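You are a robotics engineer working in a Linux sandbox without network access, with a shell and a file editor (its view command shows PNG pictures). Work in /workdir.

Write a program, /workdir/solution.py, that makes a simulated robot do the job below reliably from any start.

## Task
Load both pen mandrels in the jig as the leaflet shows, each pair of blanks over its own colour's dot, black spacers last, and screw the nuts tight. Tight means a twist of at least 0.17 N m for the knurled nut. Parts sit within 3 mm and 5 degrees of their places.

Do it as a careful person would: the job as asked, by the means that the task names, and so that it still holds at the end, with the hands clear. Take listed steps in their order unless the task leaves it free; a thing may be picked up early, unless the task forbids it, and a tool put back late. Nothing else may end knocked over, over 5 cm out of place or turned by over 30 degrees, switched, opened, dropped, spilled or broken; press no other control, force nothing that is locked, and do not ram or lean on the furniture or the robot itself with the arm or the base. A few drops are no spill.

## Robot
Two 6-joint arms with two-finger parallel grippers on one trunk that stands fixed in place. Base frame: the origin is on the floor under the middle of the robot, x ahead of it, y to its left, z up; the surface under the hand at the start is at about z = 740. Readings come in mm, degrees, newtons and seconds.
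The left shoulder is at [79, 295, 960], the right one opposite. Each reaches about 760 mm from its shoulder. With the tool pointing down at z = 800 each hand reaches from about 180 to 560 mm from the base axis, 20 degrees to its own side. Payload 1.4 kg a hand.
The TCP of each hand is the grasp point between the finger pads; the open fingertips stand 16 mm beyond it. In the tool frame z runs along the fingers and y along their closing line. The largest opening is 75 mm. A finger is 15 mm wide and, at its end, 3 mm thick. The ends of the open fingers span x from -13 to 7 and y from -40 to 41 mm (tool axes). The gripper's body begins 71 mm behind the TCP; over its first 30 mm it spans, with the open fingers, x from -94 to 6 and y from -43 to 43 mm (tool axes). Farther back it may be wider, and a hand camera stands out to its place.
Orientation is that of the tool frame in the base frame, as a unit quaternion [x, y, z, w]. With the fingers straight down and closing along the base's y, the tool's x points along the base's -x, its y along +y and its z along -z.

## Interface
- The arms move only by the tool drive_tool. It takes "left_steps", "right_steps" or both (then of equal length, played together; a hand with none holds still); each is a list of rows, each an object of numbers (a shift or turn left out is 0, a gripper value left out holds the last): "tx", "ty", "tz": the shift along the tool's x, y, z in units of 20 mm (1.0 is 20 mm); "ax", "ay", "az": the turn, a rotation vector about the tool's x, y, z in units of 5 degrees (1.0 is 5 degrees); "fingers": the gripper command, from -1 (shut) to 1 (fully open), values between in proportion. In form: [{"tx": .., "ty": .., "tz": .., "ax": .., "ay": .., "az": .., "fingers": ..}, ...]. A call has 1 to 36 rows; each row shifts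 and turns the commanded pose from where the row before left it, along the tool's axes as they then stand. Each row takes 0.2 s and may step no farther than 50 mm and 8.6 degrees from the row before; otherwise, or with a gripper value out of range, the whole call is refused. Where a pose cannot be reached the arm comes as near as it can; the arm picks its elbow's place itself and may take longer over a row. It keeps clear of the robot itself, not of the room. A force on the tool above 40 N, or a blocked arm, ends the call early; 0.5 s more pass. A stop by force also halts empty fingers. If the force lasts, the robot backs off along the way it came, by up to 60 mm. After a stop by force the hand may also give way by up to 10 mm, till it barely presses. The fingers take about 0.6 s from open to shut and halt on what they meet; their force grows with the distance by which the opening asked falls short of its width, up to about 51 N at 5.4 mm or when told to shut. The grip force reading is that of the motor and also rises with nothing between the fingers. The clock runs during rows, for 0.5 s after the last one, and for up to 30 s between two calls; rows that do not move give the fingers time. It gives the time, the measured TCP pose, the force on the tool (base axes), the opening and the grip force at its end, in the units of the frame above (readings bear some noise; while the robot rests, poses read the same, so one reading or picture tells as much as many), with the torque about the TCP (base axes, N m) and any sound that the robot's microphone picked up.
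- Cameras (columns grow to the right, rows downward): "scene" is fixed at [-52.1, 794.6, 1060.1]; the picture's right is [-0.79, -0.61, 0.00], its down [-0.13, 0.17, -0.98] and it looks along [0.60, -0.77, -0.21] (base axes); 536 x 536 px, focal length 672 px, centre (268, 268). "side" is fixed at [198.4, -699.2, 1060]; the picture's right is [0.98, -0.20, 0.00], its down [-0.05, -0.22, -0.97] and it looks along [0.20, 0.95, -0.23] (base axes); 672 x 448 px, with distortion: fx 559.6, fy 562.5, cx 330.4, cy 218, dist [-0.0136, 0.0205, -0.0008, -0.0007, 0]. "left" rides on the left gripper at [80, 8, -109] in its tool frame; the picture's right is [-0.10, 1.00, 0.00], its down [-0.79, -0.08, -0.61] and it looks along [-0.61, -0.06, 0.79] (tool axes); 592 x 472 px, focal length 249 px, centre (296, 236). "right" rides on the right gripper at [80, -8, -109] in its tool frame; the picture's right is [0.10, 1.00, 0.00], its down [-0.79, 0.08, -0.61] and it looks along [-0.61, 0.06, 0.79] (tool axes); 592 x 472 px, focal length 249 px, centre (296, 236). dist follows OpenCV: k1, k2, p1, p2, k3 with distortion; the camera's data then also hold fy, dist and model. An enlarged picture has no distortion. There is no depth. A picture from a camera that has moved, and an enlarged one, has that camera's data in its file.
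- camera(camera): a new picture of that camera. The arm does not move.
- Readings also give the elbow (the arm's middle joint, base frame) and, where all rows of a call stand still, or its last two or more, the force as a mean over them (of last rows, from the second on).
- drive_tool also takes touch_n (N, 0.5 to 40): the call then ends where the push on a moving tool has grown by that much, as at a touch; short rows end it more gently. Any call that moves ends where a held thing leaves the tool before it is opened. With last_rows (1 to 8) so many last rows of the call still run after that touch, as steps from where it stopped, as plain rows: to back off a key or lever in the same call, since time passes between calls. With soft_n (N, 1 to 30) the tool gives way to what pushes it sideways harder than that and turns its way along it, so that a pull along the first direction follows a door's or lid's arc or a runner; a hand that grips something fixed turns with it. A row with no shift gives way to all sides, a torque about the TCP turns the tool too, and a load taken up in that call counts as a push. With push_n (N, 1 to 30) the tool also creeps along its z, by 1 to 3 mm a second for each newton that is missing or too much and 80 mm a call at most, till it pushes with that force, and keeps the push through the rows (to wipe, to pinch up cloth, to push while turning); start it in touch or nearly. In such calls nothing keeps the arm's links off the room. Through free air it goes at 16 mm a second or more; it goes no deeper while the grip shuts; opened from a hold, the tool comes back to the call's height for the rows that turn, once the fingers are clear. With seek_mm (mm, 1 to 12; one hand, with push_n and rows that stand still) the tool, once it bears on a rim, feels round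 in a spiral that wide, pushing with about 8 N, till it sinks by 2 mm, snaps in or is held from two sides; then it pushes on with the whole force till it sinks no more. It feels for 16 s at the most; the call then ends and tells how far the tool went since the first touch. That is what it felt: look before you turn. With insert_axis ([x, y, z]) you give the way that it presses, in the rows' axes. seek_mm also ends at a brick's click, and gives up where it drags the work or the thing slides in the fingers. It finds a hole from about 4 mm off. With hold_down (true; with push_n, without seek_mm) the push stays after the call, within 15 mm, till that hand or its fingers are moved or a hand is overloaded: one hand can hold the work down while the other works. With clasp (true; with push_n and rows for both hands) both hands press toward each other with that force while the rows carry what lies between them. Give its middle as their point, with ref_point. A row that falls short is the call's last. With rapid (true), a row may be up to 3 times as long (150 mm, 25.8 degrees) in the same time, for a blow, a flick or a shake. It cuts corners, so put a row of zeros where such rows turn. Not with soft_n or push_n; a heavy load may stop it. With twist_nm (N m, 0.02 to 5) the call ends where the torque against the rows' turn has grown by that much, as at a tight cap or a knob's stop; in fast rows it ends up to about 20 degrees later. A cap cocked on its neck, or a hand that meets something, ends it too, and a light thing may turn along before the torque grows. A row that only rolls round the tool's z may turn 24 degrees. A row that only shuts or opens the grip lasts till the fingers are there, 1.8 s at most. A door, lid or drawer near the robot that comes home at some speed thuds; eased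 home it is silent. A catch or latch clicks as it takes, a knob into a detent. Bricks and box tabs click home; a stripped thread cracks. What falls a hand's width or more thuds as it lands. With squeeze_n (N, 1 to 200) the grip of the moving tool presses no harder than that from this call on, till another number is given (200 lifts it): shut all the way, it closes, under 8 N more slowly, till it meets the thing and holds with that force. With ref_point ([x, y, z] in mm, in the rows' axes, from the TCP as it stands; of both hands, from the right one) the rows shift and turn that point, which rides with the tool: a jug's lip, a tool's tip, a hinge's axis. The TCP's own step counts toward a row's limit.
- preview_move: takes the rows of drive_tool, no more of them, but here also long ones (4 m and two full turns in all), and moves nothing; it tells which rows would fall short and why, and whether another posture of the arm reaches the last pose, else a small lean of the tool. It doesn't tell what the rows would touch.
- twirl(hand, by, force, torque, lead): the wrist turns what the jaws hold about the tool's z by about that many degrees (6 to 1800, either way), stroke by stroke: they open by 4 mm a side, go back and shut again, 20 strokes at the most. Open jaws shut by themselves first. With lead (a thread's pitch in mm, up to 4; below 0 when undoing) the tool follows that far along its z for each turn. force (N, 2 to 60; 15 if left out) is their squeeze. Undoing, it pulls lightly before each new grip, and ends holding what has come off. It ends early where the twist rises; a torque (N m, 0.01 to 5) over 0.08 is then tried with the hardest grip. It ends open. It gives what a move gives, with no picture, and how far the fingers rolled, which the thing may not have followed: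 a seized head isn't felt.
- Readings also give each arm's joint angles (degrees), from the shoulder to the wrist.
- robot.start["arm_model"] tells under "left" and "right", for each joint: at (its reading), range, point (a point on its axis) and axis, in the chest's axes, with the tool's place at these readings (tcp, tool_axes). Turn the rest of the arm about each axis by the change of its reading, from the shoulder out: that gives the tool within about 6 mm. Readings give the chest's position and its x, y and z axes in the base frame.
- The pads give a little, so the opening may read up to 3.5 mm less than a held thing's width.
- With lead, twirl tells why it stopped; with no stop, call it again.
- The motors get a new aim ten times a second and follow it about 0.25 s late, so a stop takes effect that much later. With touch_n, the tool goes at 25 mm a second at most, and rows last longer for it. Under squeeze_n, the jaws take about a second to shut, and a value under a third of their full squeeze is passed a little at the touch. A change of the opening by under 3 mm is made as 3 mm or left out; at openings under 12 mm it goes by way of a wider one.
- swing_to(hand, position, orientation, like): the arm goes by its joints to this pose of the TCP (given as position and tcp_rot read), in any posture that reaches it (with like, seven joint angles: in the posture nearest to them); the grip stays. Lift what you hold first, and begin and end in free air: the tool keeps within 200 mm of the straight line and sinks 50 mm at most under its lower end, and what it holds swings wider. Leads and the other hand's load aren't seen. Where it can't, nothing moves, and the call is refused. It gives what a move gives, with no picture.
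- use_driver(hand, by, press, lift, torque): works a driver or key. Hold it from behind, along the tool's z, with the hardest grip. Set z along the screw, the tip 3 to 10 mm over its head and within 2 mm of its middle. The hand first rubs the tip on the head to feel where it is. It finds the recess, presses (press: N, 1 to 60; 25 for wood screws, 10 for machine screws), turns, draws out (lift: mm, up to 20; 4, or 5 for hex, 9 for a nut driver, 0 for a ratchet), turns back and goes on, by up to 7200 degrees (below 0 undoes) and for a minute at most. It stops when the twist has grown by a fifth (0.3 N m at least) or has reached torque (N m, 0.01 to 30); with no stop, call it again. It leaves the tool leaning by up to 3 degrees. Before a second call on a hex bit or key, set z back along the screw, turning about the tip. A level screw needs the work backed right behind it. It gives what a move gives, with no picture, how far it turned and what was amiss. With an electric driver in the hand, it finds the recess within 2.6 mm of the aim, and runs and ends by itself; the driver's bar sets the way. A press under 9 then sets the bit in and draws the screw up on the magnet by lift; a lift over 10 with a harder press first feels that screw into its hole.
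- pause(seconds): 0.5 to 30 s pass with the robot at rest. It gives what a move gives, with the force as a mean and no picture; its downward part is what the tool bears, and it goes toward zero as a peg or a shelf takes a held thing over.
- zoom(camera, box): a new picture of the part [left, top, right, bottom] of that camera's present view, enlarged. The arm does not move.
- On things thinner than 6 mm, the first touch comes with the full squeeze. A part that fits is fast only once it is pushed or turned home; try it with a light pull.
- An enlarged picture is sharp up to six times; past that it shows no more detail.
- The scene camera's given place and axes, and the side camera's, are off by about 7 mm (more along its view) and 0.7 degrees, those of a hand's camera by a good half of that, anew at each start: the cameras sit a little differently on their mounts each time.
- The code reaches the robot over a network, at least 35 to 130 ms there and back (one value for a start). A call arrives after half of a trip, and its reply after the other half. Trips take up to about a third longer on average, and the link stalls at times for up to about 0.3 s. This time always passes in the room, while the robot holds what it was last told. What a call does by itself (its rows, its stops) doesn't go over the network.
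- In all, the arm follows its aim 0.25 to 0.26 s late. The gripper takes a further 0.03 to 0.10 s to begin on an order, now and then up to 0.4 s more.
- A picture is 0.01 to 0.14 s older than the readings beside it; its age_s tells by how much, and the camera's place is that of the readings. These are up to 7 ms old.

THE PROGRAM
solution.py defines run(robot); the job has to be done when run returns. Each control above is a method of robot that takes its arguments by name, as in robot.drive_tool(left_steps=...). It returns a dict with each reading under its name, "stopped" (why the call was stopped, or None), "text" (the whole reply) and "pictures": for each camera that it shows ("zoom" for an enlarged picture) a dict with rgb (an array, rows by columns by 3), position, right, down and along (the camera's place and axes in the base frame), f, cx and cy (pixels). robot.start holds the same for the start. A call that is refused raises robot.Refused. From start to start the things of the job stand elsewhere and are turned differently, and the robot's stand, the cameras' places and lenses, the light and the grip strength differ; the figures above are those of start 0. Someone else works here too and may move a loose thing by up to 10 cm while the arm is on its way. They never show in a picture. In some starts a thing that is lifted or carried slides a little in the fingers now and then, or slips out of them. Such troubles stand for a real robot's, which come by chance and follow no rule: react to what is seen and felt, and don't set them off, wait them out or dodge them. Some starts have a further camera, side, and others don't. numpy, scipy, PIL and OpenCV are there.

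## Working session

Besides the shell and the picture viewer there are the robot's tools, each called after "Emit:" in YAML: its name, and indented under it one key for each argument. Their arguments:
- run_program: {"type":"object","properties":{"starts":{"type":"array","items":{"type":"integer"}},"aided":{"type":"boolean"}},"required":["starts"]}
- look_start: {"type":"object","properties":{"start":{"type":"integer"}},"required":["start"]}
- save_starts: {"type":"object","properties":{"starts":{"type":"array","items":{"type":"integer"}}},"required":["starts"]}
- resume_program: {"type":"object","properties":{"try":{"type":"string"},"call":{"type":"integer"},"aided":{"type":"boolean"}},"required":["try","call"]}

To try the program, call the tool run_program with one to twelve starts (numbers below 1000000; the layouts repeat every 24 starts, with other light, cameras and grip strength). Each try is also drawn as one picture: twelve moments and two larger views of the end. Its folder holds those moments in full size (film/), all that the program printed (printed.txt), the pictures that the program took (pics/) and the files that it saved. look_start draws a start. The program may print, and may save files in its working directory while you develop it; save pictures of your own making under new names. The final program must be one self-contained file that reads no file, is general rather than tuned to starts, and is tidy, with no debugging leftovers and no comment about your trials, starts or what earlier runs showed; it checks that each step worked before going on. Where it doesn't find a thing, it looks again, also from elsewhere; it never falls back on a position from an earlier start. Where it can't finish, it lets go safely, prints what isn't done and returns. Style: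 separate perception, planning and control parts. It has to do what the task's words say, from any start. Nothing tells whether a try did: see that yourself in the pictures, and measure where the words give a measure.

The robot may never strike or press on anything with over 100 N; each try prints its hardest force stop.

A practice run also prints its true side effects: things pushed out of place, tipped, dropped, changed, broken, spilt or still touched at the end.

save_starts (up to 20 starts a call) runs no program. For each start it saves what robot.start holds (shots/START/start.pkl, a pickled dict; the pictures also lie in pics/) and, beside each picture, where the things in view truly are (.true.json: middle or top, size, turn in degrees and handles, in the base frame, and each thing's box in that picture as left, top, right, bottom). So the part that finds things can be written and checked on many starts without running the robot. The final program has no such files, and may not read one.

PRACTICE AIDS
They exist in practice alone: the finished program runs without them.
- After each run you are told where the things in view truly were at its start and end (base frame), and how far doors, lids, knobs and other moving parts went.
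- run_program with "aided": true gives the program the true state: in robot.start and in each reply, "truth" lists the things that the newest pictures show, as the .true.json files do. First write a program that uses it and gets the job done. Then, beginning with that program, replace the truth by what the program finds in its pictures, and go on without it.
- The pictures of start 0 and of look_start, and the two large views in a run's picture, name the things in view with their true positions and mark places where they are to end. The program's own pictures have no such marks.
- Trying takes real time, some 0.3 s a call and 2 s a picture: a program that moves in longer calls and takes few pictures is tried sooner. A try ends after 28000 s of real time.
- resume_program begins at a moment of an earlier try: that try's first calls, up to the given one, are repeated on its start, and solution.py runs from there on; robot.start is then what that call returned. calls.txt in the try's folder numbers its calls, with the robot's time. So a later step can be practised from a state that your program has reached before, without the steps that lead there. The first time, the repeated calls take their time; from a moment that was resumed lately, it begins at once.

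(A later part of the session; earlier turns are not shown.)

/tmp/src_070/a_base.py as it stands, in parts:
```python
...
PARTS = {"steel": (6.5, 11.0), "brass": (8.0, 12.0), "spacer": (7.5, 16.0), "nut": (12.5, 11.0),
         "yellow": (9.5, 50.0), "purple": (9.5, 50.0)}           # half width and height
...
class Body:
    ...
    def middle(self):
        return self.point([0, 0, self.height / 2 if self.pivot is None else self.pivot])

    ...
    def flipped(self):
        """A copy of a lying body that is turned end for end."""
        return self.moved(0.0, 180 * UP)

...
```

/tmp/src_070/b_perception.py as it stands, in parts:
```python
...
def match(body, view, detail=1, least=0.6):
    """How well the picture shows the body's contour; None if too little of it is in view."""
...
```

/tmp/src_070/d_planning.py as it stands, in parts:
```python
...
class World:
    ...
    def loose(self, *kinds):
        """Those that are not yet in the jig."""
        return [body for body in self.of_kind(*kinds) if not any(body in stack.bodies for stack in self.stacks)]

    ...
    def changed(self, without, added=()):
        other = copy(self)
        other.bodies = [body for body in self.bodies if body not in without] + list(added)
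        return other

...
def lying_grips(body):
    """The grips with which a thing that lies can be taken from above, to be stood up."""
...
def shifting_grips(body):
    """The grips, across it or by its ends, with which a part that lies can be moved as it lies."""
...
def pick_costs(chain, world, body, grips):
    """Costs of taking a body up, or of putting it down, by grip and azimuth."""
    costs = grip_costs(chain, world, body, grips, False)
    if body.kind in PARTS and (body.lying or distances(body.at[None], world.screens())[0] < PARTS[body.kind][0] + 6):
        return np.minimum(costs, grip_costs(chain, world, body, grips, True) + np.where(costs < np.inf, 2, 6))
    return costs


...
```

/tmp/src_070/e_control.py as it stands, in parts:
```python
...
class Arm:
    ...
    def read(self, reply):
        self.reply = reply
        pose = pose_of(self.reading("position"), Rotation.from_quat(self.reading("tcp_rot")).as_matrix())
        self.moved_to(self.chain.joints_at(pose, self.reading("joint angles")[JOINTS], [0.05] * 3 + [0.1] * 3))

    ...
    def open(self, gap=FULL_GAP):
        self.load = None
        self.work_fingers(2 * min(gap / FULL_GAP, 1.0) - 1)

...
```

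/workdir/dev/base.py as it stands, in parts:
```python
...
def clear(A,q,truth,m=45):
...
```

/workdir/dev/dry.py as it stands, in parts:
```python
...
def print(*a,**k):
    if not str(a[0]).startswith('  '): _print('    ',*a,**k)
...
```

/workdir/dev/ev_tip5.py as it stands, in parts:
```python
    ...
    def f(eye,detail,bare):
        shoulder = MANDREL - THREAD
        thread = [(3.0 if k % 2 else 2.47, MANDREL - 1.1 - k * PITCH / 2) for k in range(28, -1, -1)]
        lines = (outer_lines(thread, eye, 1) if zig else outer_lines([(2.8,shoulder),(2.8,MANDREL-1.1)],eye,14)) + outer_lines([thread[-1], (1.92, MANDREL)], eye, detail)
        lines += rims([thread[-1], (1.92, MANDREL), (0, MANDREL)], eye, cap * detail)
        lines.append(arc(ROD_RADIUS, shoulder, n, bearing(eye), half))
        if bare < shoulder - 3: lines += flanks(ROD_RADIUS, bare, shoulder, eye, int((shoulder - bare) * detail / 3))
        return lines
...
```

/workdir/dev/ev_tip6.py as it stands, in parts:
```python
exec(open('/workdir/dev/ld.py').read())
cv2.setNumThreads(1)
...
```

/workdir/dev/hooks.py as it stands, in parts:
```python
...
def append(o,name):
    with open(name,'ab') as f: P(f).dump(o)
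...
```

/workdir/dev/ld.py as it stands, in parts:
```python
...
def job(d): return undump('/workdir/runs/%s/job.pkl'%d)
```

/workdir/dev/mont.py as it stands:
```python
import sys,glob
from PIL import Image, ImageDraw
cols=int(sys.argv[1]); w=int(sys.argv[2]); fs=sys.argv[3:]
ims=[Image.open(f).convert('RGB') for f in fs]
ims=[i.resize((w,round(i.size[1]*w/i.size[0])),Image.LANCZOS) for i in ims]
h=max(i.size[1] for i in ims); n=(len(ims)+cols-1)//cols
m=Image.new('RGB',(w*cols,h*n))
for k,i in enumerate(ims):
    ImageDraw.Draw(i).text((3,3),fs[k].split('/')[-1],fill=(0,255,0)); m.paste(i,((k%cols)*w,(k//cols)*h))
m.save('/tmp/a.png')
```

```bash
cd /workdir; cat src/f_survey.py; cat dev/ld.py; sed -n 1,60p runs/070_start141/detail.txt | cut -c1-170 | head -20; grep -n -A14 'call 325 see' runs/070_start141/detail.txt; grep -n -B2 -A8 'call 553 see' runs/070_start141/detail.txt
```

```text
class Survey:
    """Looks over the table with both hands, calibrates the arms and maps what it finds."""

    def __init__(self, arms, world):
        self.arms, self.world = arms, world
        self.shots, self.fingertips = [], {}
        self.random = np.random.default_rng(0)
        cells = np.stack(np.meshgrid(*[np.arange(*ends, 30) for ends in AREA], TABLE), -1).reshape(-1, 3) + OVER_FLOOR
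        self.cells = cells[np.min([level_distance(cells, arm.chain.points[0]) for arm in arms], 0) < 700]
        self.unseen = np.ones(len(self.cells))

    def take_turn(self, arm):
        for other in self.arms:
            if other is not arm:
                other.park()

    def shoot(self, arm):
        view = arm.wide_view()
        sightings = [(part.kind, view.project(part.middle), part.score, part.yaw) for part in find_parts(view, 0.52)]
        view.forget()
        self.unseen *= 1 - 0.75 * in_sight(arm.chain, arm.joints[None], self.cells, self.world.screens())[0]
        return Shot(arm.chain, arm.joints, arm.play, view, sightings)

    def learn(self, arm):
        """Take a shot and let it correct the calibration."""
        known = [part for part, _ in gather(self.shots, 16)]
        self.shots.append(self.shoot(arm))
        align(self.shots[-1], known)
        self.calibrate(22)

    def calibrate(self, tolerance):
        return adjust([arm.chain for arm in self.arms], self.shots, gather(self.shots, tolerance), self.fingertips)

    def interest(self, places):
        """What a look at each cell is worth: most where it is unseen and near to these places."""
        nearest = level_distance(self.cells[:, None], places).min(1)
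        return self.unseen * (0.15 + np.exp(-(nearest / 170) ** 2))

    def go_to_best(self, arm, poses, merit):
        for index in np.argsort(-merit)[:8]:
            way = route(arm.chain, arm.joints, poses[index], self.world.solids(), arm.gap, arm.load)
            with suppress(Stopped):
                if way:
                    return arm.follow(way[1:], rest=4)
        raise Trouble(f"the {arm.side} arm finds no place to look from")

    def high_poses(self, arm, count=900):
        """Poses to look down from, and how well each shows each cell."""
        self.take_turn(arm)
        poses = viewpoints(arm.chain, self.world, count, TABLE + 295, (8, 38), self.random)
        return poses, in_sight(arm.chain, poses, self.cells, self.world.screens())

    def explore(self, arm, looks):
        """Look from above at the parts of the table that have been seen least."""
        poses, sight = self.high_poses(arm)
        for _ in range(looks):
            marks = np.array([part.middle for part, _ in gather(self.shots, 16)]).reshape(-1, 3)
            overlap = np.minimum(in_sight(arm.chain, poses, marks, self.world.screens()).sum(1), 4) + 0.5
            self.go_to_best(arm, poses, sight @ self.interest(marks if len(marks) else [[400.0, 0, TABLE]]) * overlap)
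            self.learn(arm)

    def refine(self, arm, looks):
        """Look at the parts from postures like those of the work, each unlike those before."""
        self.take_turn(arm)
        poses = viewpoints(arm.chain, self.world, 900, TABLE + 130, (20, 48), self.random)
        marks = np.array([part.middle for part, members in gather(self.shots, 12) if len(members) > 1])
        sight = np.minimum(in_sight(arm.chain, poses, marks, self.world.screens()).sum(1), 7)
        for _ in range(looks):
            before = np.array([shot.joints for shot in self.shots if shot.chain is arm.chain])
            self.go_to_best(arm, poses, sight * np.linalg.norm(poses[:, None] - before, axis=-1).min(1) ** 0.7)
            self.learn(arm)

    def see_fingertips(self, arm):
        views = [shot.view for shot in self.shots if shot.chain is arm.chain]
        own = copy(views[0])
        own.pose = arm.chain.mount()
        self.fingertips[arm.chain] = find_fingertips(views, own.project(FINGERTIP * [[1, -1, 1], [1, 1, 1]]))

    def map_fixtures(self):
        views = [shot.view for shot in self.shots]
        jig, rack = find_jig(views), find_mandrels(views)
        if jig and rack:
            self.world.jig, self.world.bodies = jig, [jig, *rack]
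        return bool(jig and rack)

    def map_parts(self):
        """Put the best-seen parts of each kind on the map; tells whether all are there."""
        self.world.bodies = [body for body in self.world.bodies if body not in self.world.loose(*PARTS)]
        views = [shot.view for shot in self.shots]
        for part, members in sorted(gather(self.shots, 10), key=lambda group: -group[0].score):
            if (len(self.world.of_kind(part.kind)) < COUNTS[part.kind] and len(members) > 1
                    and all(level_distance(part.at, other.at) > 12 for other in self.world.bodies)):
                self.world.bodies.append(confirm(part, views, [3, 3, 0, 0, 0, 10 * (part.kind in BLANKS)], (3, 2, 2)))
        return not self.world.missing()

    def map_clutter(self):
        solids = [solid for body in self.world.bodies for solid in solids_of(body)]
        circles = find_clutter([shot.view for shot in self.shots], lambda cells: distances(cells + UP, solids) < 25)
        self.world.clutter = [column(place, radius + 20) for place, radius in circles]

    def run(self):
        for arm in self.arms:
            arm.rise()
        for attempt in range(4):
            for arm in self.arms:
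                self.explore(arm, 3 if attempt else 5)
            self.calibrate(14)
            if self.map_fixtures():
                break
        else:
            raise Trouble("the jig and the mandrels were not found")
        self.map_parts()
        self.map_clutter()
        for arm in self.arms[::-1]:
            self.refine(arm, 5)
            self.see_fingertips(arm)
        for attempts_left in (2, 1, 0):
            self.calibrate(10)
            self.map_fixtures()
            if self.map_parts() or not attempts_left:
                break
            for arm in self.arms:
                self.explore(arm, 2)
        self.map_clutter()
        self.world.mark_spots()
        self.cells = np.vstack([self.cells, *map(perches_of, self.world.fixtures)])
        self.world.stacks = [Stack(self.world.jig, side) for side in (1, -1)]

    # ---- Things that have gone astray

    def masked(self, arm, view, bodies):
        for hull in finger_hulls(arm.pose, arm.gap) + [hull for body in bodies for hull in hulls_of(body)]:
            view.hide(hull)
        return view

    def is_new(self, place, least, without=()):
        """Whether a place is this far from all that the map holds."""
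        return AREA[0][0] - 30 < place[0] < AREA[0][1] and distances(place[None], self.world.solids(without))[0] > least

    def strays(self, arm, shot, lost):
        """The missing things that close views show where a shot has something that is not on the map."""
        view, tried, finds = self.masked(arm, shot.view, self.world.bodies), [], []
        patches = sorted(find_patches(view), key=lambda patch: level_distance(view.at_height(patch[0], TABLE), lost))
        for pixel, kinds in [(pixel, (kind,)) for kind, pixel, *_ in shot.sightings] + patches:
            place = view.at_height(pixel, TABLE + 8)
            kinds = [kind for kind in self.world.missing() if kind in kinds]
            new = self.is_new(place, 5) or "mandrel" in kinds and self.is_new(view.at_height(pixel, TABLE + SHANK + 13), 5)
            if (kinds and new and len(tried) < 7 and level_distance(place, view.eye) < 520
                    and all(level_distance(place, other) > 10 for other in tried)):
                tried.append(place)
                close = self.masked(arm, arm.close_view(place[None], 75 if "mandrel" in kinds else 35), self.world.bodies)
                finds += sorted(find for kind in kinds
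                                for find in identify(seen_toward(kind, close, close.project(place)), close))[-1:]
        return [find for find in finds if self.is_new(find.body.middle, 3)]

    def perched(self, arm):
        """The missing parts that close views surely show on the jig or on the rack."""
        finds = []
        for fixture, kind in product(self.world.fixtures, set(self.world.missing()) & set(PARTS)):
            places = perches_of(fixture)
            places = places[in_sight(arm.chain, arm.joints[None], places, self.world.screens())[0] > 0.7] - OVER_FLOOR
            if len(places) > 5:
                close = self.masked(arm, arm.close_view(places, 20), self.world.of_kind(*PARTS))
                finds += sorted(identify([body.moved(place) for place in places for body in resting_poses(kind)], close))[-1:]
        return [find for find in finds if find.sure]

    def review(self, lost):
        """Find what the map lacks, beginning round the place where it was lost; two looks have to agree."""
        self.unseen, earlier, latest = np.ones(len(self.cells)), [], []
        for arm in sorted(self.arms, key=lambda arm: level_distance(arm.chain.points[0], lost)) * 4:
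            poses, sight = self.high_poses(arm, 2000)
            for look in range(4):
                leads = latest + [find for find in sorted(earlier)[-2:] if find.sure and look == 0]
                merit = sight @ self.interest([lost]) + sum(
                    300 * from_a_corner(arm.chain, poses, find.body, self.world.screens()) for find in leads)
                self.go_to_best(arm, poses, merit * (span(poses, arm.joints) > 150))
                earlier, latest = earlier + latest, self.strays(arm, self.shoot(arm), lost)
                latest += [] if any(find.sure for find in latest) else self.perched(arm)
                for body in filter(None, starmap(agreed, product(latest, earlier))):
                    if body.kind in self.world.missing() and self.is_new(body.middle, 1, self.world.fixtures):
                        self.world.bodies.append(handier(self.arms, self.world, body))
                if not self.world.missing():
                    return
        raise Hopeless(f"a thing is not found again ({', '.join(self.world.missing())})")
exec(open('/workdir/dev/lib.py').read()); _l=locate,find_pinched; exec(open('/workdir/dev/hooks.py').read()); locate,find_pinched=_l
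def job(d): return undump('/workdir/runs/%s/job.pkl'%d)
  > mandrel [445. 296.] l tilt 62 lean 0.0 askew 0.0 az 190.0 310.0 cost 5.3 yellow call 71 see 0 t 181
   load [-0.  -0.1  0.1] [-0.1  0.   2.1] 0.79
   load [-0.2 -0.  -0. ] [-0.   0.1  0.4] 0.79
   load [ 0.  -0.1  0. ] [-0.1 -0.1 -1.3] 0.78
   load [ 0.1 -0.  -0. ] [ 0.1  0.2 -1.1] 0.79
   load [-0.1  0.1 -0. ] [0.1 0.1 0.2] 0.78
   load [-0.1  0.   0. ] [ 0.   0.  -0.4] 0.80
   load [ 0.1 -0.1 -0. ] [-0.1  0.1  1.8] 0.80
   load [ 0.  0. -0.] [ 0.1  0.  -0.1] 0.81
   load [-0.1 -0.1 -0. ] [-0.1  0.1  0.1] 0.83
   load [ 0.2 -0.3 -0. ] [-0.   0.  -0.1] 0.80
   load [-0.3  0.5  0.1] [-0.  -0.1 -1.1] 0.82
   load [ 0.1 -0.1  0. ] [-0.1 -0.1  1.2] 0.81
   load [-0.  0. -0.] [0.1 0.1 0.1] 0.79
   load [ 0.  -0.1  0. ] [-0.1 -0.2 -1.8] 0.82
   load [0.  0.1 0. ] [ 0.  -0.1  0.2] 0.81
   load [-0.  0. -0.] [0.  0.1 1.4] 0.79
   load [-0.8  1.4  0.1] [0.2 0.  1.7] 0.80
   stand 0 [-0.  -0.4 -0.5] 0.80
  > mandrel [517. 297.] l tilt 62 lean 0.0 askew 0.0 az 170.0 350.0 cost 5.3 purple call 126 see 22 t 254
74:  > purple [576.  57.] r tilt 57 lean -10 askew 0 az 90.0 0.0 cost 28.4 [ 450. -120.] call 325 see 130 t 576
75-   pick [  9.48 -18.45 -18.04]
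76-   !3 take take take call 344 see 134 gap [32.8, 31.0]
77-Setback: the fingers do not get round the purple.
78-  > purple [577.  53.] r tilt 57 lean -10 askew 0 az 90.0 0.0 cost 26.0 [ 450. -120.] call 347 see 134 t 620
79-   !4 take take take come_from_above look call 351 see 135 gap [32.8, 31.0]
80-Setback: the purple is not seen where it should be.
81-   review 5 [('purple', array([565.,  54., 750.]), True, 83, 0.97)] []
82-  > purple [305. -34.] r tilt 90 lean 0.0 askew 0 az 90.0 90.0 cost 5.7 [ 273.06 -144.81] call 386 see 219 t 705
83-   pick [0.04 0.43 0.25]
84-   load [ 0.1  0.2 -0. ] [ 0.2 -0.4  0.1] 0.94
85-   review 2 [('purple', array([ 269., -116.,  750.]), True, -173, 0.98)] []
86-  > purple [266. -91.] r tilt 58 lean 0.0 askew 0.0 az 90.0 90.0 cost 5.2 [310.  20.] call 412 see 236 t 755
87-   pick [-2.11 -0.15 -0.5 ]
88-   load [-0.1 -0.3 -0.7] [-0.5 -0.3  0.1] 0.93
115-   lowered 102 of 106 [-1.   0.3 -0.3]
116-   seated 0.71 [ 1.23 -0.33 -0.34] yaw 30
117:  > yellow [536.  65.] l tilt 32 lean 0 askew -22 az 270.0 0.0 cost 10.5 [330.  60.] call 553 see 287 t 983
118-   !5 take take take come_from_above look call 558 see 288 gap [37.1, 30.7]
119-Setback: the yellow is not seen where it should be.
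120-   review 5 [('yellow', array([533.,  29., 750.]), True, 99, 0.96)] []
121-  > purple [590.  51.] l tilt 90 lean 0.0 askew 42 az 90.0 90.0 cost 20.3 [354.83  17.06] call 595 see 407 t 1071
122-   !6 take take take come_from_above above reach call 602 see 408 gap [62.2, 30.7]
123-Setback: the left arm can't reach its goal.
124-  > purple [590.  51.] l tilt 90 lean 0.0 askew 42 az 90.0 90.0 cost 23.3 [354.83  17.06] call 605 see 408 t 1100
125-   !7 take take take come_from_above above reach call 609 see 409 gap [62.0, 30.7]
```

```bash
cd /workdir; python3 dev/mont.py 2 760 runs/070_start141/see_130.jpg runs/070_start141/see_131.jpg runs/070_start141/see_132.jpg runs/070_start141/see_133.jpg runs/070_start141/setback3.png runs/070_start141/see_134.jpg; dev/rd 070_start141 325 352 | cut -c1-200; grep -n '^  >' runs/070_start141/detail.txt | head -20 | cut -c1-150
```

```text
326 580.0 swing l n0  p[ 338.9  132.2 1035.7] F[ 2. -0.  1.] T[-0.04  0.06 -0.02] gap 32.8 g 0  
327 585.2 drive l n23  p[ 197.6  543.6 1053.9] F[-0. -2. -3.] T[ 0.05  0.   -0.04] gap 32.8 g 0  
328 586.3 drive r n2  p[ 204.4 -551.9 1059.6] F[ 0. -1. -1.] T[-0.01 -0.02  0.04] gap 31.0 g 0  
329 587.1 swing r n0  p[ 204.4 -551.9 1059.7] F[ 0. -0.  0.] T[-0.01 -0.04  0.04] gap 31.0 g 0  
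330 594.9 drive r n36  p[ 618.8 -231.1  917.5] F[-6. -0. -1.] T[-0.03  0.02 -0.04] gap 31.0 g 0  
331 599.0 drive r n18  p[575.3  63.5 818.7] F[-5. -1. -0.] T[-0.02  0.02 -0.05] gap 31.0 g 0  
333 601.5 drive r n8  p[581.3  68.9 808.3] F[-6. -1.  3.] T[-0.05  0.1  -0.05] gap 31.0 g 0  
335 603.2 drive r n5  p[579.5  69.6 807.4] F[1. 1. 6.] T[-0.01  0.16 -0.03] gap 31.0 g 0  
336 604.8 drive r n5  p[578.2  70.7 807.2] F[2. 2. 5.] T[ 0.02  0.15 -0.02] gap 30.8 g 0  
338 606.5 drive r n5  p[578.3  70.3 807.1] F[-0.  1.  6.] T[ 0.04  0.11 -0.02] gap 31.0 g 0  
339 608.1 drive r n5  p[577.7  70.  806.8] F[0. 1. 5.] T[ 0.07  0.07 -0.03] gap 31.0 g 0  
341 609.9 drive r n5  p[575.5  70.9 806.4] F[2. 2. 6.] T[ 0.06  0.16 -0.04] gap 31.0 g 0  
342 611.6 drive r n6  p[573.   70.4 805.6] F[-2.  0.  6.] T[ 0.04  0.14 -0.04] gap 31.0 g 0  
343 613.6 drive r n7  p[564.8  73.2 802.4] F[-6. -0.  6.] T[ 0.    0.09 -0.05] gap 31.0 g 0  
344 615.6 drive r n7  p[564.4  75.3 802.3] F[-6. -1.  5.] T[ 0.    0.06 -0.03] gap 31.0 g 0  
346 617.0 drive r n2  p[561.7  70.7 787.6] F[ 0. -0.  0.] T[ 0.04  0.04 -0.01] gap 43.0 g 0  
347 619.6 drive r n10  p[562.2  70.6 840.5] F[-2. -0. -2.] T[ 0.   -0.07  0.  ] gap 43.0 g 0  
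348 621.4 drive r n2  p[562.2  70.4 846.7] F[ 5.  2. -0.] T[-0.05  0.02 -0.02] gap 31.0 g 0  
349 622.2 swing r n0  p[562.2  70.4 846.8] F[ 4.  2. -0.] T[0.   0.02 0.  ] gap 31.0 g 0  
350 623.8 drive r n5  p[575.   58.9 817. ] F[-1. -1.  0.] T[ 0.03  0.04 -0.02] gap 31.0 g 0  
1:  > mandrel [445. 296.] l tilt 62 lean 0.0 askew 0.0 az 190.0 310.0 cost 5.3 yellow call 71 see 0 t 181
20:  > mandrel [517. 297.] l tilt 62 lean 0.0 askew 0.0 az 170.0 350.0 cost 5.3 purple call 126 see 22 t 254
37:  > steel [ 434. -160.] r tilt 45 lean 0.0 askew 0.0 az 20.0 40.0 cost 4.9 yellow call 173 see 42 t 305
41:  > steel [491. -87.] r tilt 45 lean 0.0 askew 0.0 az 30.0 40.0 cost 4.9 yellow call 199 see 83 t 354
50:  > steel [397. 233.] l tilt 45 lean 0.0 askew 0.0 az 350.0 330.0 cost 5.3 purple call 223 see 91 t 398
59:  > yellow [306.  31.] l tilt 48 lean 0.0 askew 0.0 az 270.0 0.0 cost 5.6 yellow call 266 see 104 t 465
68:  > purple [574.   5.] r tilt 52 lean 0 askew 0 az 0.0 90.0 cost 6.2 [310.  20.] call 292 see 113 t 507
74:  > purple [576.  57.] r tilt 57 lean -10 askew 0 az 90.0 0.0 cost 28.4 [ 450. -120.] call 325 see 130 t 576
78:  > purple [577.  53.] r tilt 57 lean -10 askew 0 az 90.0 0.0 cost 26.0 [ 450. -120.] call 347 see 134 t 620
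82:  > purple [305. -34.] r tilt 90 lean 0.0 askew 0 az 90.0 90.0 cost 5.7 [ 273.06 -144.81] call 386 see 219 t 705
86:  > purple [266. -91.] r tilt 58 lean 0.0 askew 0.0 az 90.0 90.0 cost 5.2 [310.  20.] call 412 see 236 t 755
90:  > purple [309.  18.] l tilt 48 lean 0.0 askew 0.0 az 180.0 0.0 cost 6.0 purple call 449 see 254 t 828
99:  > brass [337. 112.] l tilt 45 lean 0.0 askew 0.0 az 330.0 320.0 cost 4.9 yellow call 483 see 265 t 883
108:  > brass [ 363. -125.] l tilt 45 lean 0.0 askew 0.0 az 300.0 330.0 cost 5.0 purple call 519 see 276 t 935
117:  > yellow [536.  65.] l tilt 32 lean 0 askew -22 az 270.0 0.0 cost 10.5 [330.  60.] call 553 see 287 t 983
121:  > purple [590.  51.] l tilt 90 lean 0.0 askew 42 az 90.0 90.0 cost 20.3 [354.83  17.06] call 595 see 407 t 1071
124:  > purple [590.  51.] l tilt 90 lean 0.0 askew 42 az 90.0 90.0 cost 23.3 [354.83  17.06] call 605 see 408 t 1100
128:  > purple [589.  50.] l tilt 90 lean 0.0 askew 42 az 90.0 90.0 cost 26.3 [354.82  17.01] call 623 see 437 t 1130
131:  > purple [589.  50.] l tilt 90 lean 0.0 askew 42 az 90.0 90.0 cost 29.3 [354.82  17.01] call 630 see 438 t 1147
135:  > purple [589.  50.] l tilt 90 lean 0.0 askew 25 az 90.0 90.0 cost 21.5 [354.82  57.04] call 647 see 467 t 1171
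```

View /tmp/a.png

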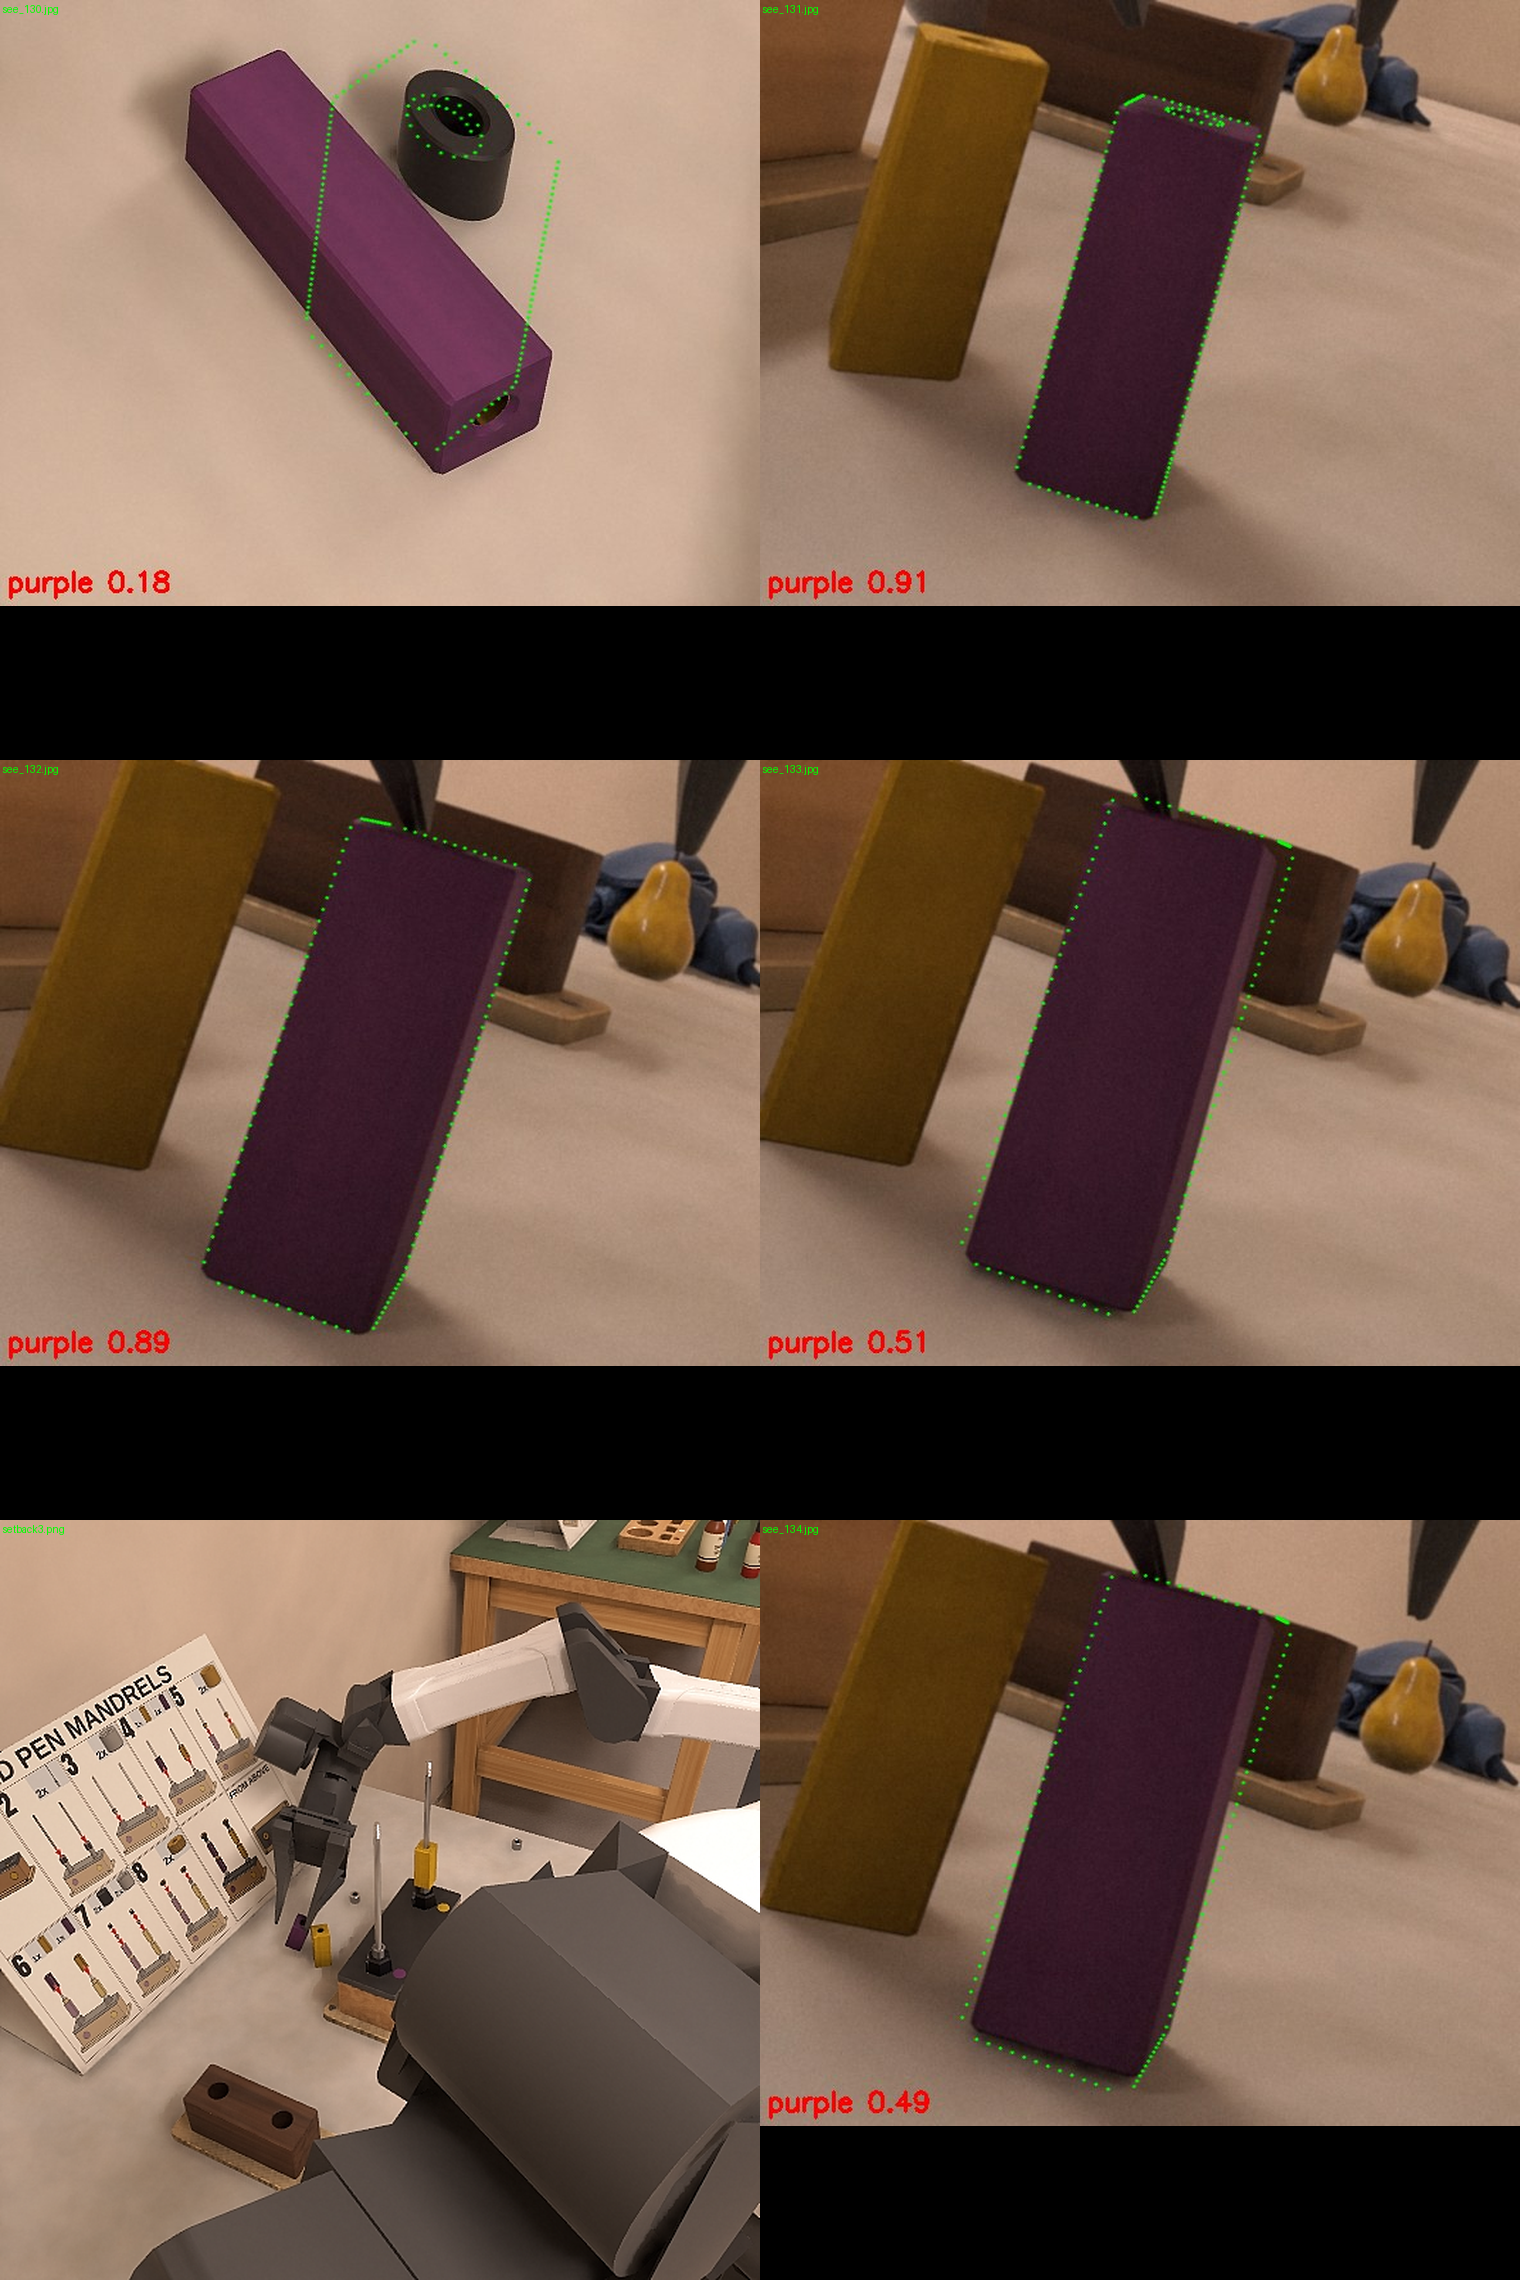

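```bash
cd /workdir; cat > dev/coststat.py <<'EOF'
import glob,re,sys
rows=[]
for d in sorted(glob.glob('/workdir/runs/0[5-9][0-9]_start*/detail.txt')):
    L=open(d).read().split('\n'); cur=None
    for l in L:
        m=re.match(r'  > (\w+) \[(.*?)\] (\w) tilt (\S+) lean (\S+) askew (\S+) az (\S+) (\S+) cost (\S+) (.*?) call',l)
        if m:
            cur=[d.split('/')[3],m.group(1),float(m.group(9)),m.group(4),m.group(5),m.group(6),m.group(10),m.group(2),None]; rows.append(cur)
        elif l.startswith('Setback') and cur and cur[-1] is None: cur[-1]=l[9:70]
import numpy as np
c=np.array([r[2] for r in rows]); f=np.array([r[-1] is not None for r in rows])
for a,b in ((0,5),(5,6),(6,7),(7,8),(8,10),(10,12),(12,15),(15,20),(20,99)):
    k=(c>=a)&(c<b); print(a,b,k.sum(),f[k].sum())
for r in rows:
    if r[2]>=11 and not (r[0]=='070_start141' and r[3]=='90'): print(*r)
EOF
python3 dev/coststat.py | cut -c1-170
```

```text
0 5 266 10
5 6 626 21
6 7 249 12
7 8 79 5
8 10 55 2
10 12 41 6
12 15 12 2
15 20 10 4
20 99 30 25
050_start71 yellow 14.1 57 0 22 [410.  40.] 732. 325. None
052_start81 spacer 13.0 25 -20 0.0 [350.   0.] 558.  32. None
052_start82 spacer 16.2 45 -10 0.0 [390.  40.] 638.  73. None
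052_start83 steel 13.4 68 0.0 15 [310. -40.] 390. 298. the fingers did not close on the steel as they should.
052_start85 steel 11.9 39 0 0.0 [ 350. -140.] 513.  16. None
052_start86 brass 18.8 45 10 0.0 [ 390. -100.] 665.  59. the left arm can't reach its goal.
052_start86 brass 21.8 45 10 0.0 [ 390. -100.] 665.  59. the left arm can't reach its goal.
052_start86 brass 23.4 45 20 0.0 [370. -80.] 668.  56. the fingers did not close on the brass as they should.
052_start86 brass 26.9 45 10 0.0 [370. -80.] 671.  68. None
052_start86 purple 11.4 39 0 45 [ 390. -100.] 620. 120. None
052_start91 spacer 11.2 39 10 0.0 [370.  80.] 641. -61. None
053_start83 steel 23.9 75 0.0 25 [314.37  36.66] 406. 291. None
054_start83 steel 11.6 68 0.0 0 [310.  40.] 388. 303. the fingers do not get round the steel.
054_start83 steel 15.6 68 0.0 0 [310.  40.] 389. 298. the steel had to be drawn into the open.
054_start83 steel 22.0 68 0.0 15 [310. -40.] 387. 302. None
055_start83 steel 11.6 68 0.0 0 [310.  40.] 388. 303. the steel had to be drawn into the open.
056_start93 yellow 13.1 45 -10 0 [310.  20.] 536.  64. None
056_start94 yellow 11.6 39 0 -22 [290.   0.] 565.  42. the left arm was stopped: stopped in row 27 (left hand): the 
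056_start95 yellow 14.4 57 0 0 [430. 160.] 732. 326. None
060_start105 spacer 11.8 25 -10 0.0 [350. -40.] 559.  30. None
060_start106 spacer 16.8 39 0 0.0 [390.  40.] 637.  73. None
060_start109 steel 11.8 39 0 0.0 [ 350. -140.] 514.  16. None
060_start110 brass 16.2 39 20 0.0 [ 390. -100.] 664.  60. the fingers do not get round the brass.
060_start110 brass 20.1 39 20 0.0 [ 390. -100.] 667.  60. the fingers did not close on the brass as they should.
060_start110 brass 26.9 45 10 0.0 [370. -80.] 677.  47. None
060_start110 purple 11.1 39 0 45 [ 390. -100.] 619. 121. None
060_start112 spacer 12.9 49 0.0 0.0 yellow 533. 218. None
060_start115 spacer 11.4 39 10 0.0 [370.  80.] 641. -61. None
061_start117 yellow 11.1 45 0 0 [330.  20.] 537.  66. None
061_start117 steel 26.4 15 -20 0.0 [330.  60.] 495.  88. the steel is not seen where it should be.
061_start117 steel 29.5 15 -20 0.0 [330.  60.] 495.  87. the steel is not seen where it should be.
061_start117 steel 36.5 15 -20 0.0 [330.  60.] 494.  87. the steel is not seen where it should be.
061_start118 yellow 11.5 39 0 -22 [290.   0.] 564.  40. None
061_start119 yellow 15.6 57 0 0 [430. 160.] 734. 324. None
061_start133 steel 11.7 39 0 0.0 [ 350. -140.] 513.  17. None
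062_start117 steel 30.9 4 -20 0.0 [330.  20.] 494.  88. the steel is not seen in the hand.
063_start117 steel 30.4 4 -10 0.0 [330.  20.] 492.  99. None
063_start117 steel 13.6 45 0.0 0.0 purple 403.   8. None
064_start117 yellow 13.3 45 -10 0 [330.  20.] 538.  67. None
065_start126 steel 12.9 49 0.0 0.0 yellow 640.  -7. None
067_start128 purple 11.8 65 0.0 0.0 [350.  20.] 415. 116. None
067_start129 spacer 12.4 25 -10 0.0 [350.   0.] 557.  31. None
067_start130 spacer 16.9 39 0 0.0 [390.  40.] 637.  73. None
067_start131 steel 13.6 45 -10 0.0 [310.   0.] 463. 117. None
067_start134 brass 18.9 45 10 0.0 [ 390. -100.] 665.  59. the left arm was stopped: stopped in row 5 (left hand): the f
067_start134 brass 18.4 45 0 0.0 [ 390. -100.] 666.  55. None
067_start134 purple 11.3 39 0 45 [390. 100.] 621. 120. None
067_start136 spacer 13.6 4 -10 0.0 [390. -60.] 536. 219. the spacer is not seen where it should be.
067_start139 spacer 11.4 39 10 0.0 [370.  80.] 642. -62. None
070_start141 purple 28.4 57 -10 0 [ 450. -120.] 576.  57. the fingers do not get round the purple.
070_start141 purple 26.0 57 -10 0 [ 450. -120.] 577.  53. the purple is not seen where it should be.
070_start142 yellow 11.6 39 0 -22 [290.   0.] 565.  41. None
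070_start143 yellow 15.1 57 0 0 [430. 160.] 733. 324. None
```

```bash
cd /workdir; for s in 143 145 146 147 150; do echo == $s; grep -B2 -A2 -E 'Trying|^   !' runs/070_start$s/detail.txt | cut -c1-170; done
```

```text
== 143
   pick [1.29 0.56 2.78]
   load [-0.6 -0.1 -1. ] [ 0.1  0.  -0.1] 0.77
   !1 deliver thread_part engage carry travel follow glide glide drive send call 457 see 113 gap [30.0, 0.0]
Setback: the right arm was stopped: stopped in row 6 (right hand): the held thing left the tool; the commanded pose is now the measured one.
   review 2 [('brass', array([420.,  86., 746.]), False, 0, 0.93)] []
== 145
   seated 0.63 [ 0.37 -0.86  0.21] yaw -20
  > steel [ 400. -115.] l tilt 45 lean 0.0 askew 0.0 az 310.0 330.0 cost 5.0 purple call 211 see 49 t 366
   !1 take take take come_from_above look call 218 see 50 gap [24.6, 27.5]
Setback: the steel is not seen where it should be.
   review 2 [('steel', array([367., -74., 746.]), False, 0, 0.77)] []
--
  > nut [ 275. -287.] l tilt 45 lean 0.0 askew 0.0 az 290.0 10.0 cost 7.4 purple call 858 see 246 t 1563
   pick [-0.95  2.29  1.46]
   !2 take take take lift straight glide glide drive send call 873 see 248 gap [0.4, 46.4]
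Setback: the left arm was stopped: stopped in row 6 (left hand): the held thing left the tool; the commanded pose is now the measured one.
   review 2 [('nut', array([ 275., -285.,  746.]), False, 0, 0.81)] []
== 146
   seated 0.94 [0.35 0.15 0.27] yaw 3
  > steel [505. -44.] r tilt 45 lean 0.0 askew 0.0 az 100.0 30.0 cost 5.9 yellow call 495 see 130 t 820
   !1 take take take come_from_above look call 500 see 131 gap [32.9, 24.1]
Setback: the steel is not seen where it should be.
   review 2 [('steel', array([ 513., -110.,  746.]), False, 0, 0.76)] []
== 147
   seated 0.65 [-0.1  -0.06  0.56] yaw 20
  > steel [405. -47.] l tilt 45 lean 0.0 askew 0.0 az 310.0 330.0 cost 5.0 purple call 224 see 50 t 395
   !1 take take take come_from_above look call 231 see 51 gap [24.4, 27.4]
Setback: the steel is not seen where it should be.
   review 2 [('steel', array([406., -48., 746.]), False, 0, 0.81)] []
== 150
   load [-0.1 -0.1 -0.1] [-0.1  0.2  0. ] 0.75
   load [ 0. -0. -0.] [0.  0.  0.1] 0.75
   !1 deliver insert_mandrel find_socket carry travel glide glide drive send call 126 see 15 gap [0.0, 27.2]
Setback: the left arm was stopped: stopped in row 7 (left hand): the held thing left the tool; the commanded pose is now the measured one.
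   review 2 [('mandrel', array([386.,  47., 799.]), False, 1, 0.83)] []
```

```bash
cd /workdir; cat dev/lib.py | head -30; cat dev/dryall.sh; cat dev/dry.py | head -60; cat > /tmp/t.py <<'EOF'
exec(open('/workdir/dev/ld.py').read())
J=job('070_start141'); W=J.world; W.mishaps.clear()
for b in W.bodies: print(b.kind,b.at.round(0),b.middle.round(0),b.lying,round(b.yaw))
print([(c[0][:3,3].round(0),c[2]) for c in W.clutter])
for b in W.loose('yellow','purple'):
  for w,name in ((W,'all'),(W.changed([o for o in W.loose(*PARTS) if o is not b]),'alone')):
    for bb in (b,b.flipped()):
      for a in J.arms:
        for gs in (lying_grips(bb),shifting_grips(bb)):
            c=pick_costs(a.chain,w,bb,gs); print(b.kind,name,a.side,len(gs),c.min().round(1),gs[c.min(1).argmin()] if c.min()<np.inf else '')
EOF
python3 /tmp/t.py
```

```text
import glob,pickle,json,sys,time,os
from PIL import Image
for p in sorted(glob.glob('/workdir/src/[a-z]_*.py')): exec(compile(open(p).read(),p,'exec'))
np.set_printoptions(precision=2,suppress=True,linewidth=200)
def start(i): return pickle.load(open('/workdir/shots/%d/start.pkl'%i,'rb'))
def kind_of(n): return next((k for k in PARTS if k in n),'mandrel')
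def things(i):
    th={}
    for f in glob.glob('/workdir/shots/%d/pics/*.true.json'%i):
        for t in json.load(open(f))['things']: th[(t['name'],tuple(t['centre']))]=t
    return list(th.values())
def load(f):
    c=pickle.load(open(f+'.pkl','rb')); c['rgb']=np.array(Image.open(f+'.png')); return c
def draw(view,pts,col=(0,255,0),img=None,k=1):
    img=cv2.resize(view.rgb,None,fx=k,fy=k,interpolation=cv2.INTER_CUBIC) if img is None else img
    for u in (view.project(pts)+.5)*k-.5:
        if np.abs(u).max()<1e4: cv2.circle(img,tuple(np.round(u*8).astype(int)),6,col,-1,cv2.LINE_AA,3)
    return img
#!/bin/bash
cd /workdir; (timeout 570 python3 dev/dry.py 0 1 2 3 4 5 6 7 8 9 10 11 > /tmp/d1.txt 2>&1 & timeout 570 python3 dev/dry.py 12 13 14 15 16 17 18 19 20 21 22 23 > /tmp/d2.txt 2>&1; wait); cat /tmp/d1.txt /tmp/d2.txt | sed 's/\[8, 8\] \[True, True\]/ok/' | cut -c1-250 | awk '/ ok /{printf "%s(%s) ",$1,$6;next}{print}'
"""kinematic dry run of the whole job"""
exec(open('/workdir/dev/ev_plan.py').read().split("if __name__")[0])
import traceback
_print=print
def print(*a,**k):
    if not str(a[0]).startswith('  '): _print('    ',*a,**k)
MIN=[]
def glide(s,way,rest=2,**o):
    way=np.array(way); 
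    if not o.get('twist_nm') is None:
        s.turns+=abs(difference(s.chain.pose(way[-1]),s.pose)[5])
    s.joints=way[-1]+RNG.normal(0,.08,6); s.t+=.2*(len(way)+rest)+.6; s.n+=1
    if o.get('twist_nm') and s.turns>2100: s.turns=0; raise Stopped('twist')
def tap(s,w): s.joints=s.joints+w; s.t+=1.4; s.n+=1
def aopen(s,gap=75): s.load=None; s._gap=gap; s.n+=1; s.t+=1
def ashut(s,f): s._gap=s.width; s.n+=1; s.t+=1.5
Arm.glide,Arm.tap,Arm.open,Arm.shut,Arm.resync=glide,tap,aopen,ashut,lambda s:None
Arm.gap=property(lambda s:s._gap); Arm._gap=75; Arm.t=Arm.n=Arm.turns=0; Arm.width=25
_close=Worker.close_on
def close_on(s,b,g): s.arm.width=width_of(b); _close(s,b,g)
def look(s,body,*a,**k):
    s.arm.n+=1; p=contour(body,s.arm.frame.eye)[0]
    if s.arm.frame.shows(p).mean()<.6: print('out of view',body.kind,body.pivot,'%.2f'%s.arm.frame.shows(p).mean(),traceback.extract_stack()[-2].name)
    return Fix(replace(body,score=.9),unit(body.middle-s.arm.frame.eye),1.0)
def fhm(s,sunk):
    s.arm.n+=1; return replace(s.arm.held,score=.9)
Worker.find_held_mandrel=fhm
Worker.close_on,Worker.look,Worker.wrench=close_on,look,lambda s,*a:.3
_outl=outlooks
def outlooks(arm,world,tool,place):
    r=_outl(arm,world,tool,place)
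    if len(r)<2: print('outlooks',len(r))
    return r
def srun(s):
    for a in s.arms: a.rise()
def review(s,*a): raise SystemExit('review')
Survey.run=srun
def step(s):
  try: _step(s)
  except Trouble:
    print(''.join(l for l in traceback.format_exc().splitlines(True) if ' in ' in l and 'File' in l)[-420:].replace('  File "/workdir/src/','').replace('\n',' ')); s.bad=True
    raise
_step=Job.step; Job.step=step; Survey.review=lambda s,*a:None
if __name__=='__main__':
  for st in map(int,sys.argv[1:]) if sys.argv[1:] else range(24):
    RNG=np.random.default_rng(st); t=time.time(); J=Job(Fake(start(st))); W=world_of(st); J.world.__dict__.update(W.__dict__); J.MOST_SETBACKS=3
    try: J.work(); J.finish()
    except Hopeless as e: print('FAILED',e)
    _print(st,[len(s.bodies) for s in J.world.stacks],[s.tight for s in J.world.stacks],'calls',sum(a.n for a in J.arms),'t %.0f'%sum(a.t for a in J.arms),'%.0fs'%(time.time()-t),flush=True)
jig [445.  46. 740.] [445.  46. 774.] False -1
rack [481. 296. 740.] [481. 296. 768.] False -179
spacer [372. -53. 740.] [372. -53. 748.] False 0
nut [ 330. -167.  740.] [ 330. -167.  746.] False 0
spacer [276. -46. 740.] [276. -46. 748.] False 0
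steel [549. -41. 740.] [549. -41. 746.] False 0
nut [ 225. -230.  740.] [ 225. -230.  746.] False 0
mandrel [443.  -7. 751.] [443.  -7. 871.] False -1
mandrel [445. 101. 751.] [445. 101. 871.] False -1
steel [ 406. -225.  740.] [ 406. -225.  746.] False 0
steel [443.  -7. 824.] [443.  -7. 830.] False 10
steel [445. 101. 824.] [445. 101. 830.] False -21
yellow [443.  -7. 835.] [443.  -7. 860.] False 92
purple [445. 101. 835.] [445. 101. 860.] False -177
brass [443.  -7. 885.] [443.  -7. 891.] False -11
brass [445. 101. 885.] [445. 101. 891.] False 29
yellow [557.  33. 750.] [533.  29. 750.] True 99
[(array([354., 524., 778.]), np.float32(98.30079)), (array([362., 508., 778.]), np.float32(95.90079)), (array([ 498., -608.,  778.]), np.float32(94.30079)), (array([378., 476., 778.]), np.float32(92.72559)), (array([374., 492., 778.]), np.float32(92.71319)), (array([358., 544., 778.]), np.float32(91.93799)), (array([382., 460., 778.]), np.float32(90.38759)), (array([ 486., -580.,  778.]), np.float32(90.30079)), (array([ 486., -556.,  778.]), np.float32(81.51319)), (array([ 526., -632.,  778.]), np.float32(71.937996)), (array([418., 460., 778.]), np.float32(68.762794)), (array([ 490., -528.,  778.]), np.float32(67.937996)), (array([ 466., -640.,  778.]), np.float32(63.937996)), (array([350., 432., 778.]), np.float32(62.3628))]
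yellow all left 3 inf 
yellow all left 28 inf 
yellow all right 3 inf 
yellow all right 28 13.4 Grip(tilt=90, height=25.0, pinch=(1.5, 0, 10), cost=2.25, lean=0.0, askew=-25, spin=-90)
yellow all left 3 inf 
yellow all left 28 inf 
yellow all right 3 inf 
yellow all right 28 30.1 Grip(tilt=90, height=25.0, pinch=(1.5, 0, 10), cost=2.25, lean=0.0, askew=25, spin=90)
yellow alone left 3 inf 
yellow alone left 28 inf 
yellow alone right 3 inf 
yellow alone right 28 13.4 Grip(tilt=90, height=25.0, pinch=(1.5, 0, 10), cost=2.25, lean=0.0, askew=-25, spin=-90)
yellow alone left 3 inf 
yellow alone left 28 inf 
yellow alone right 3 inf 
yellow alone right 28 30.1 Grip(tilt=90, height=25.0, pinch=(1.5, 0, 10), cost=2.25, lean=0.0, askew=25, spin=90)
```

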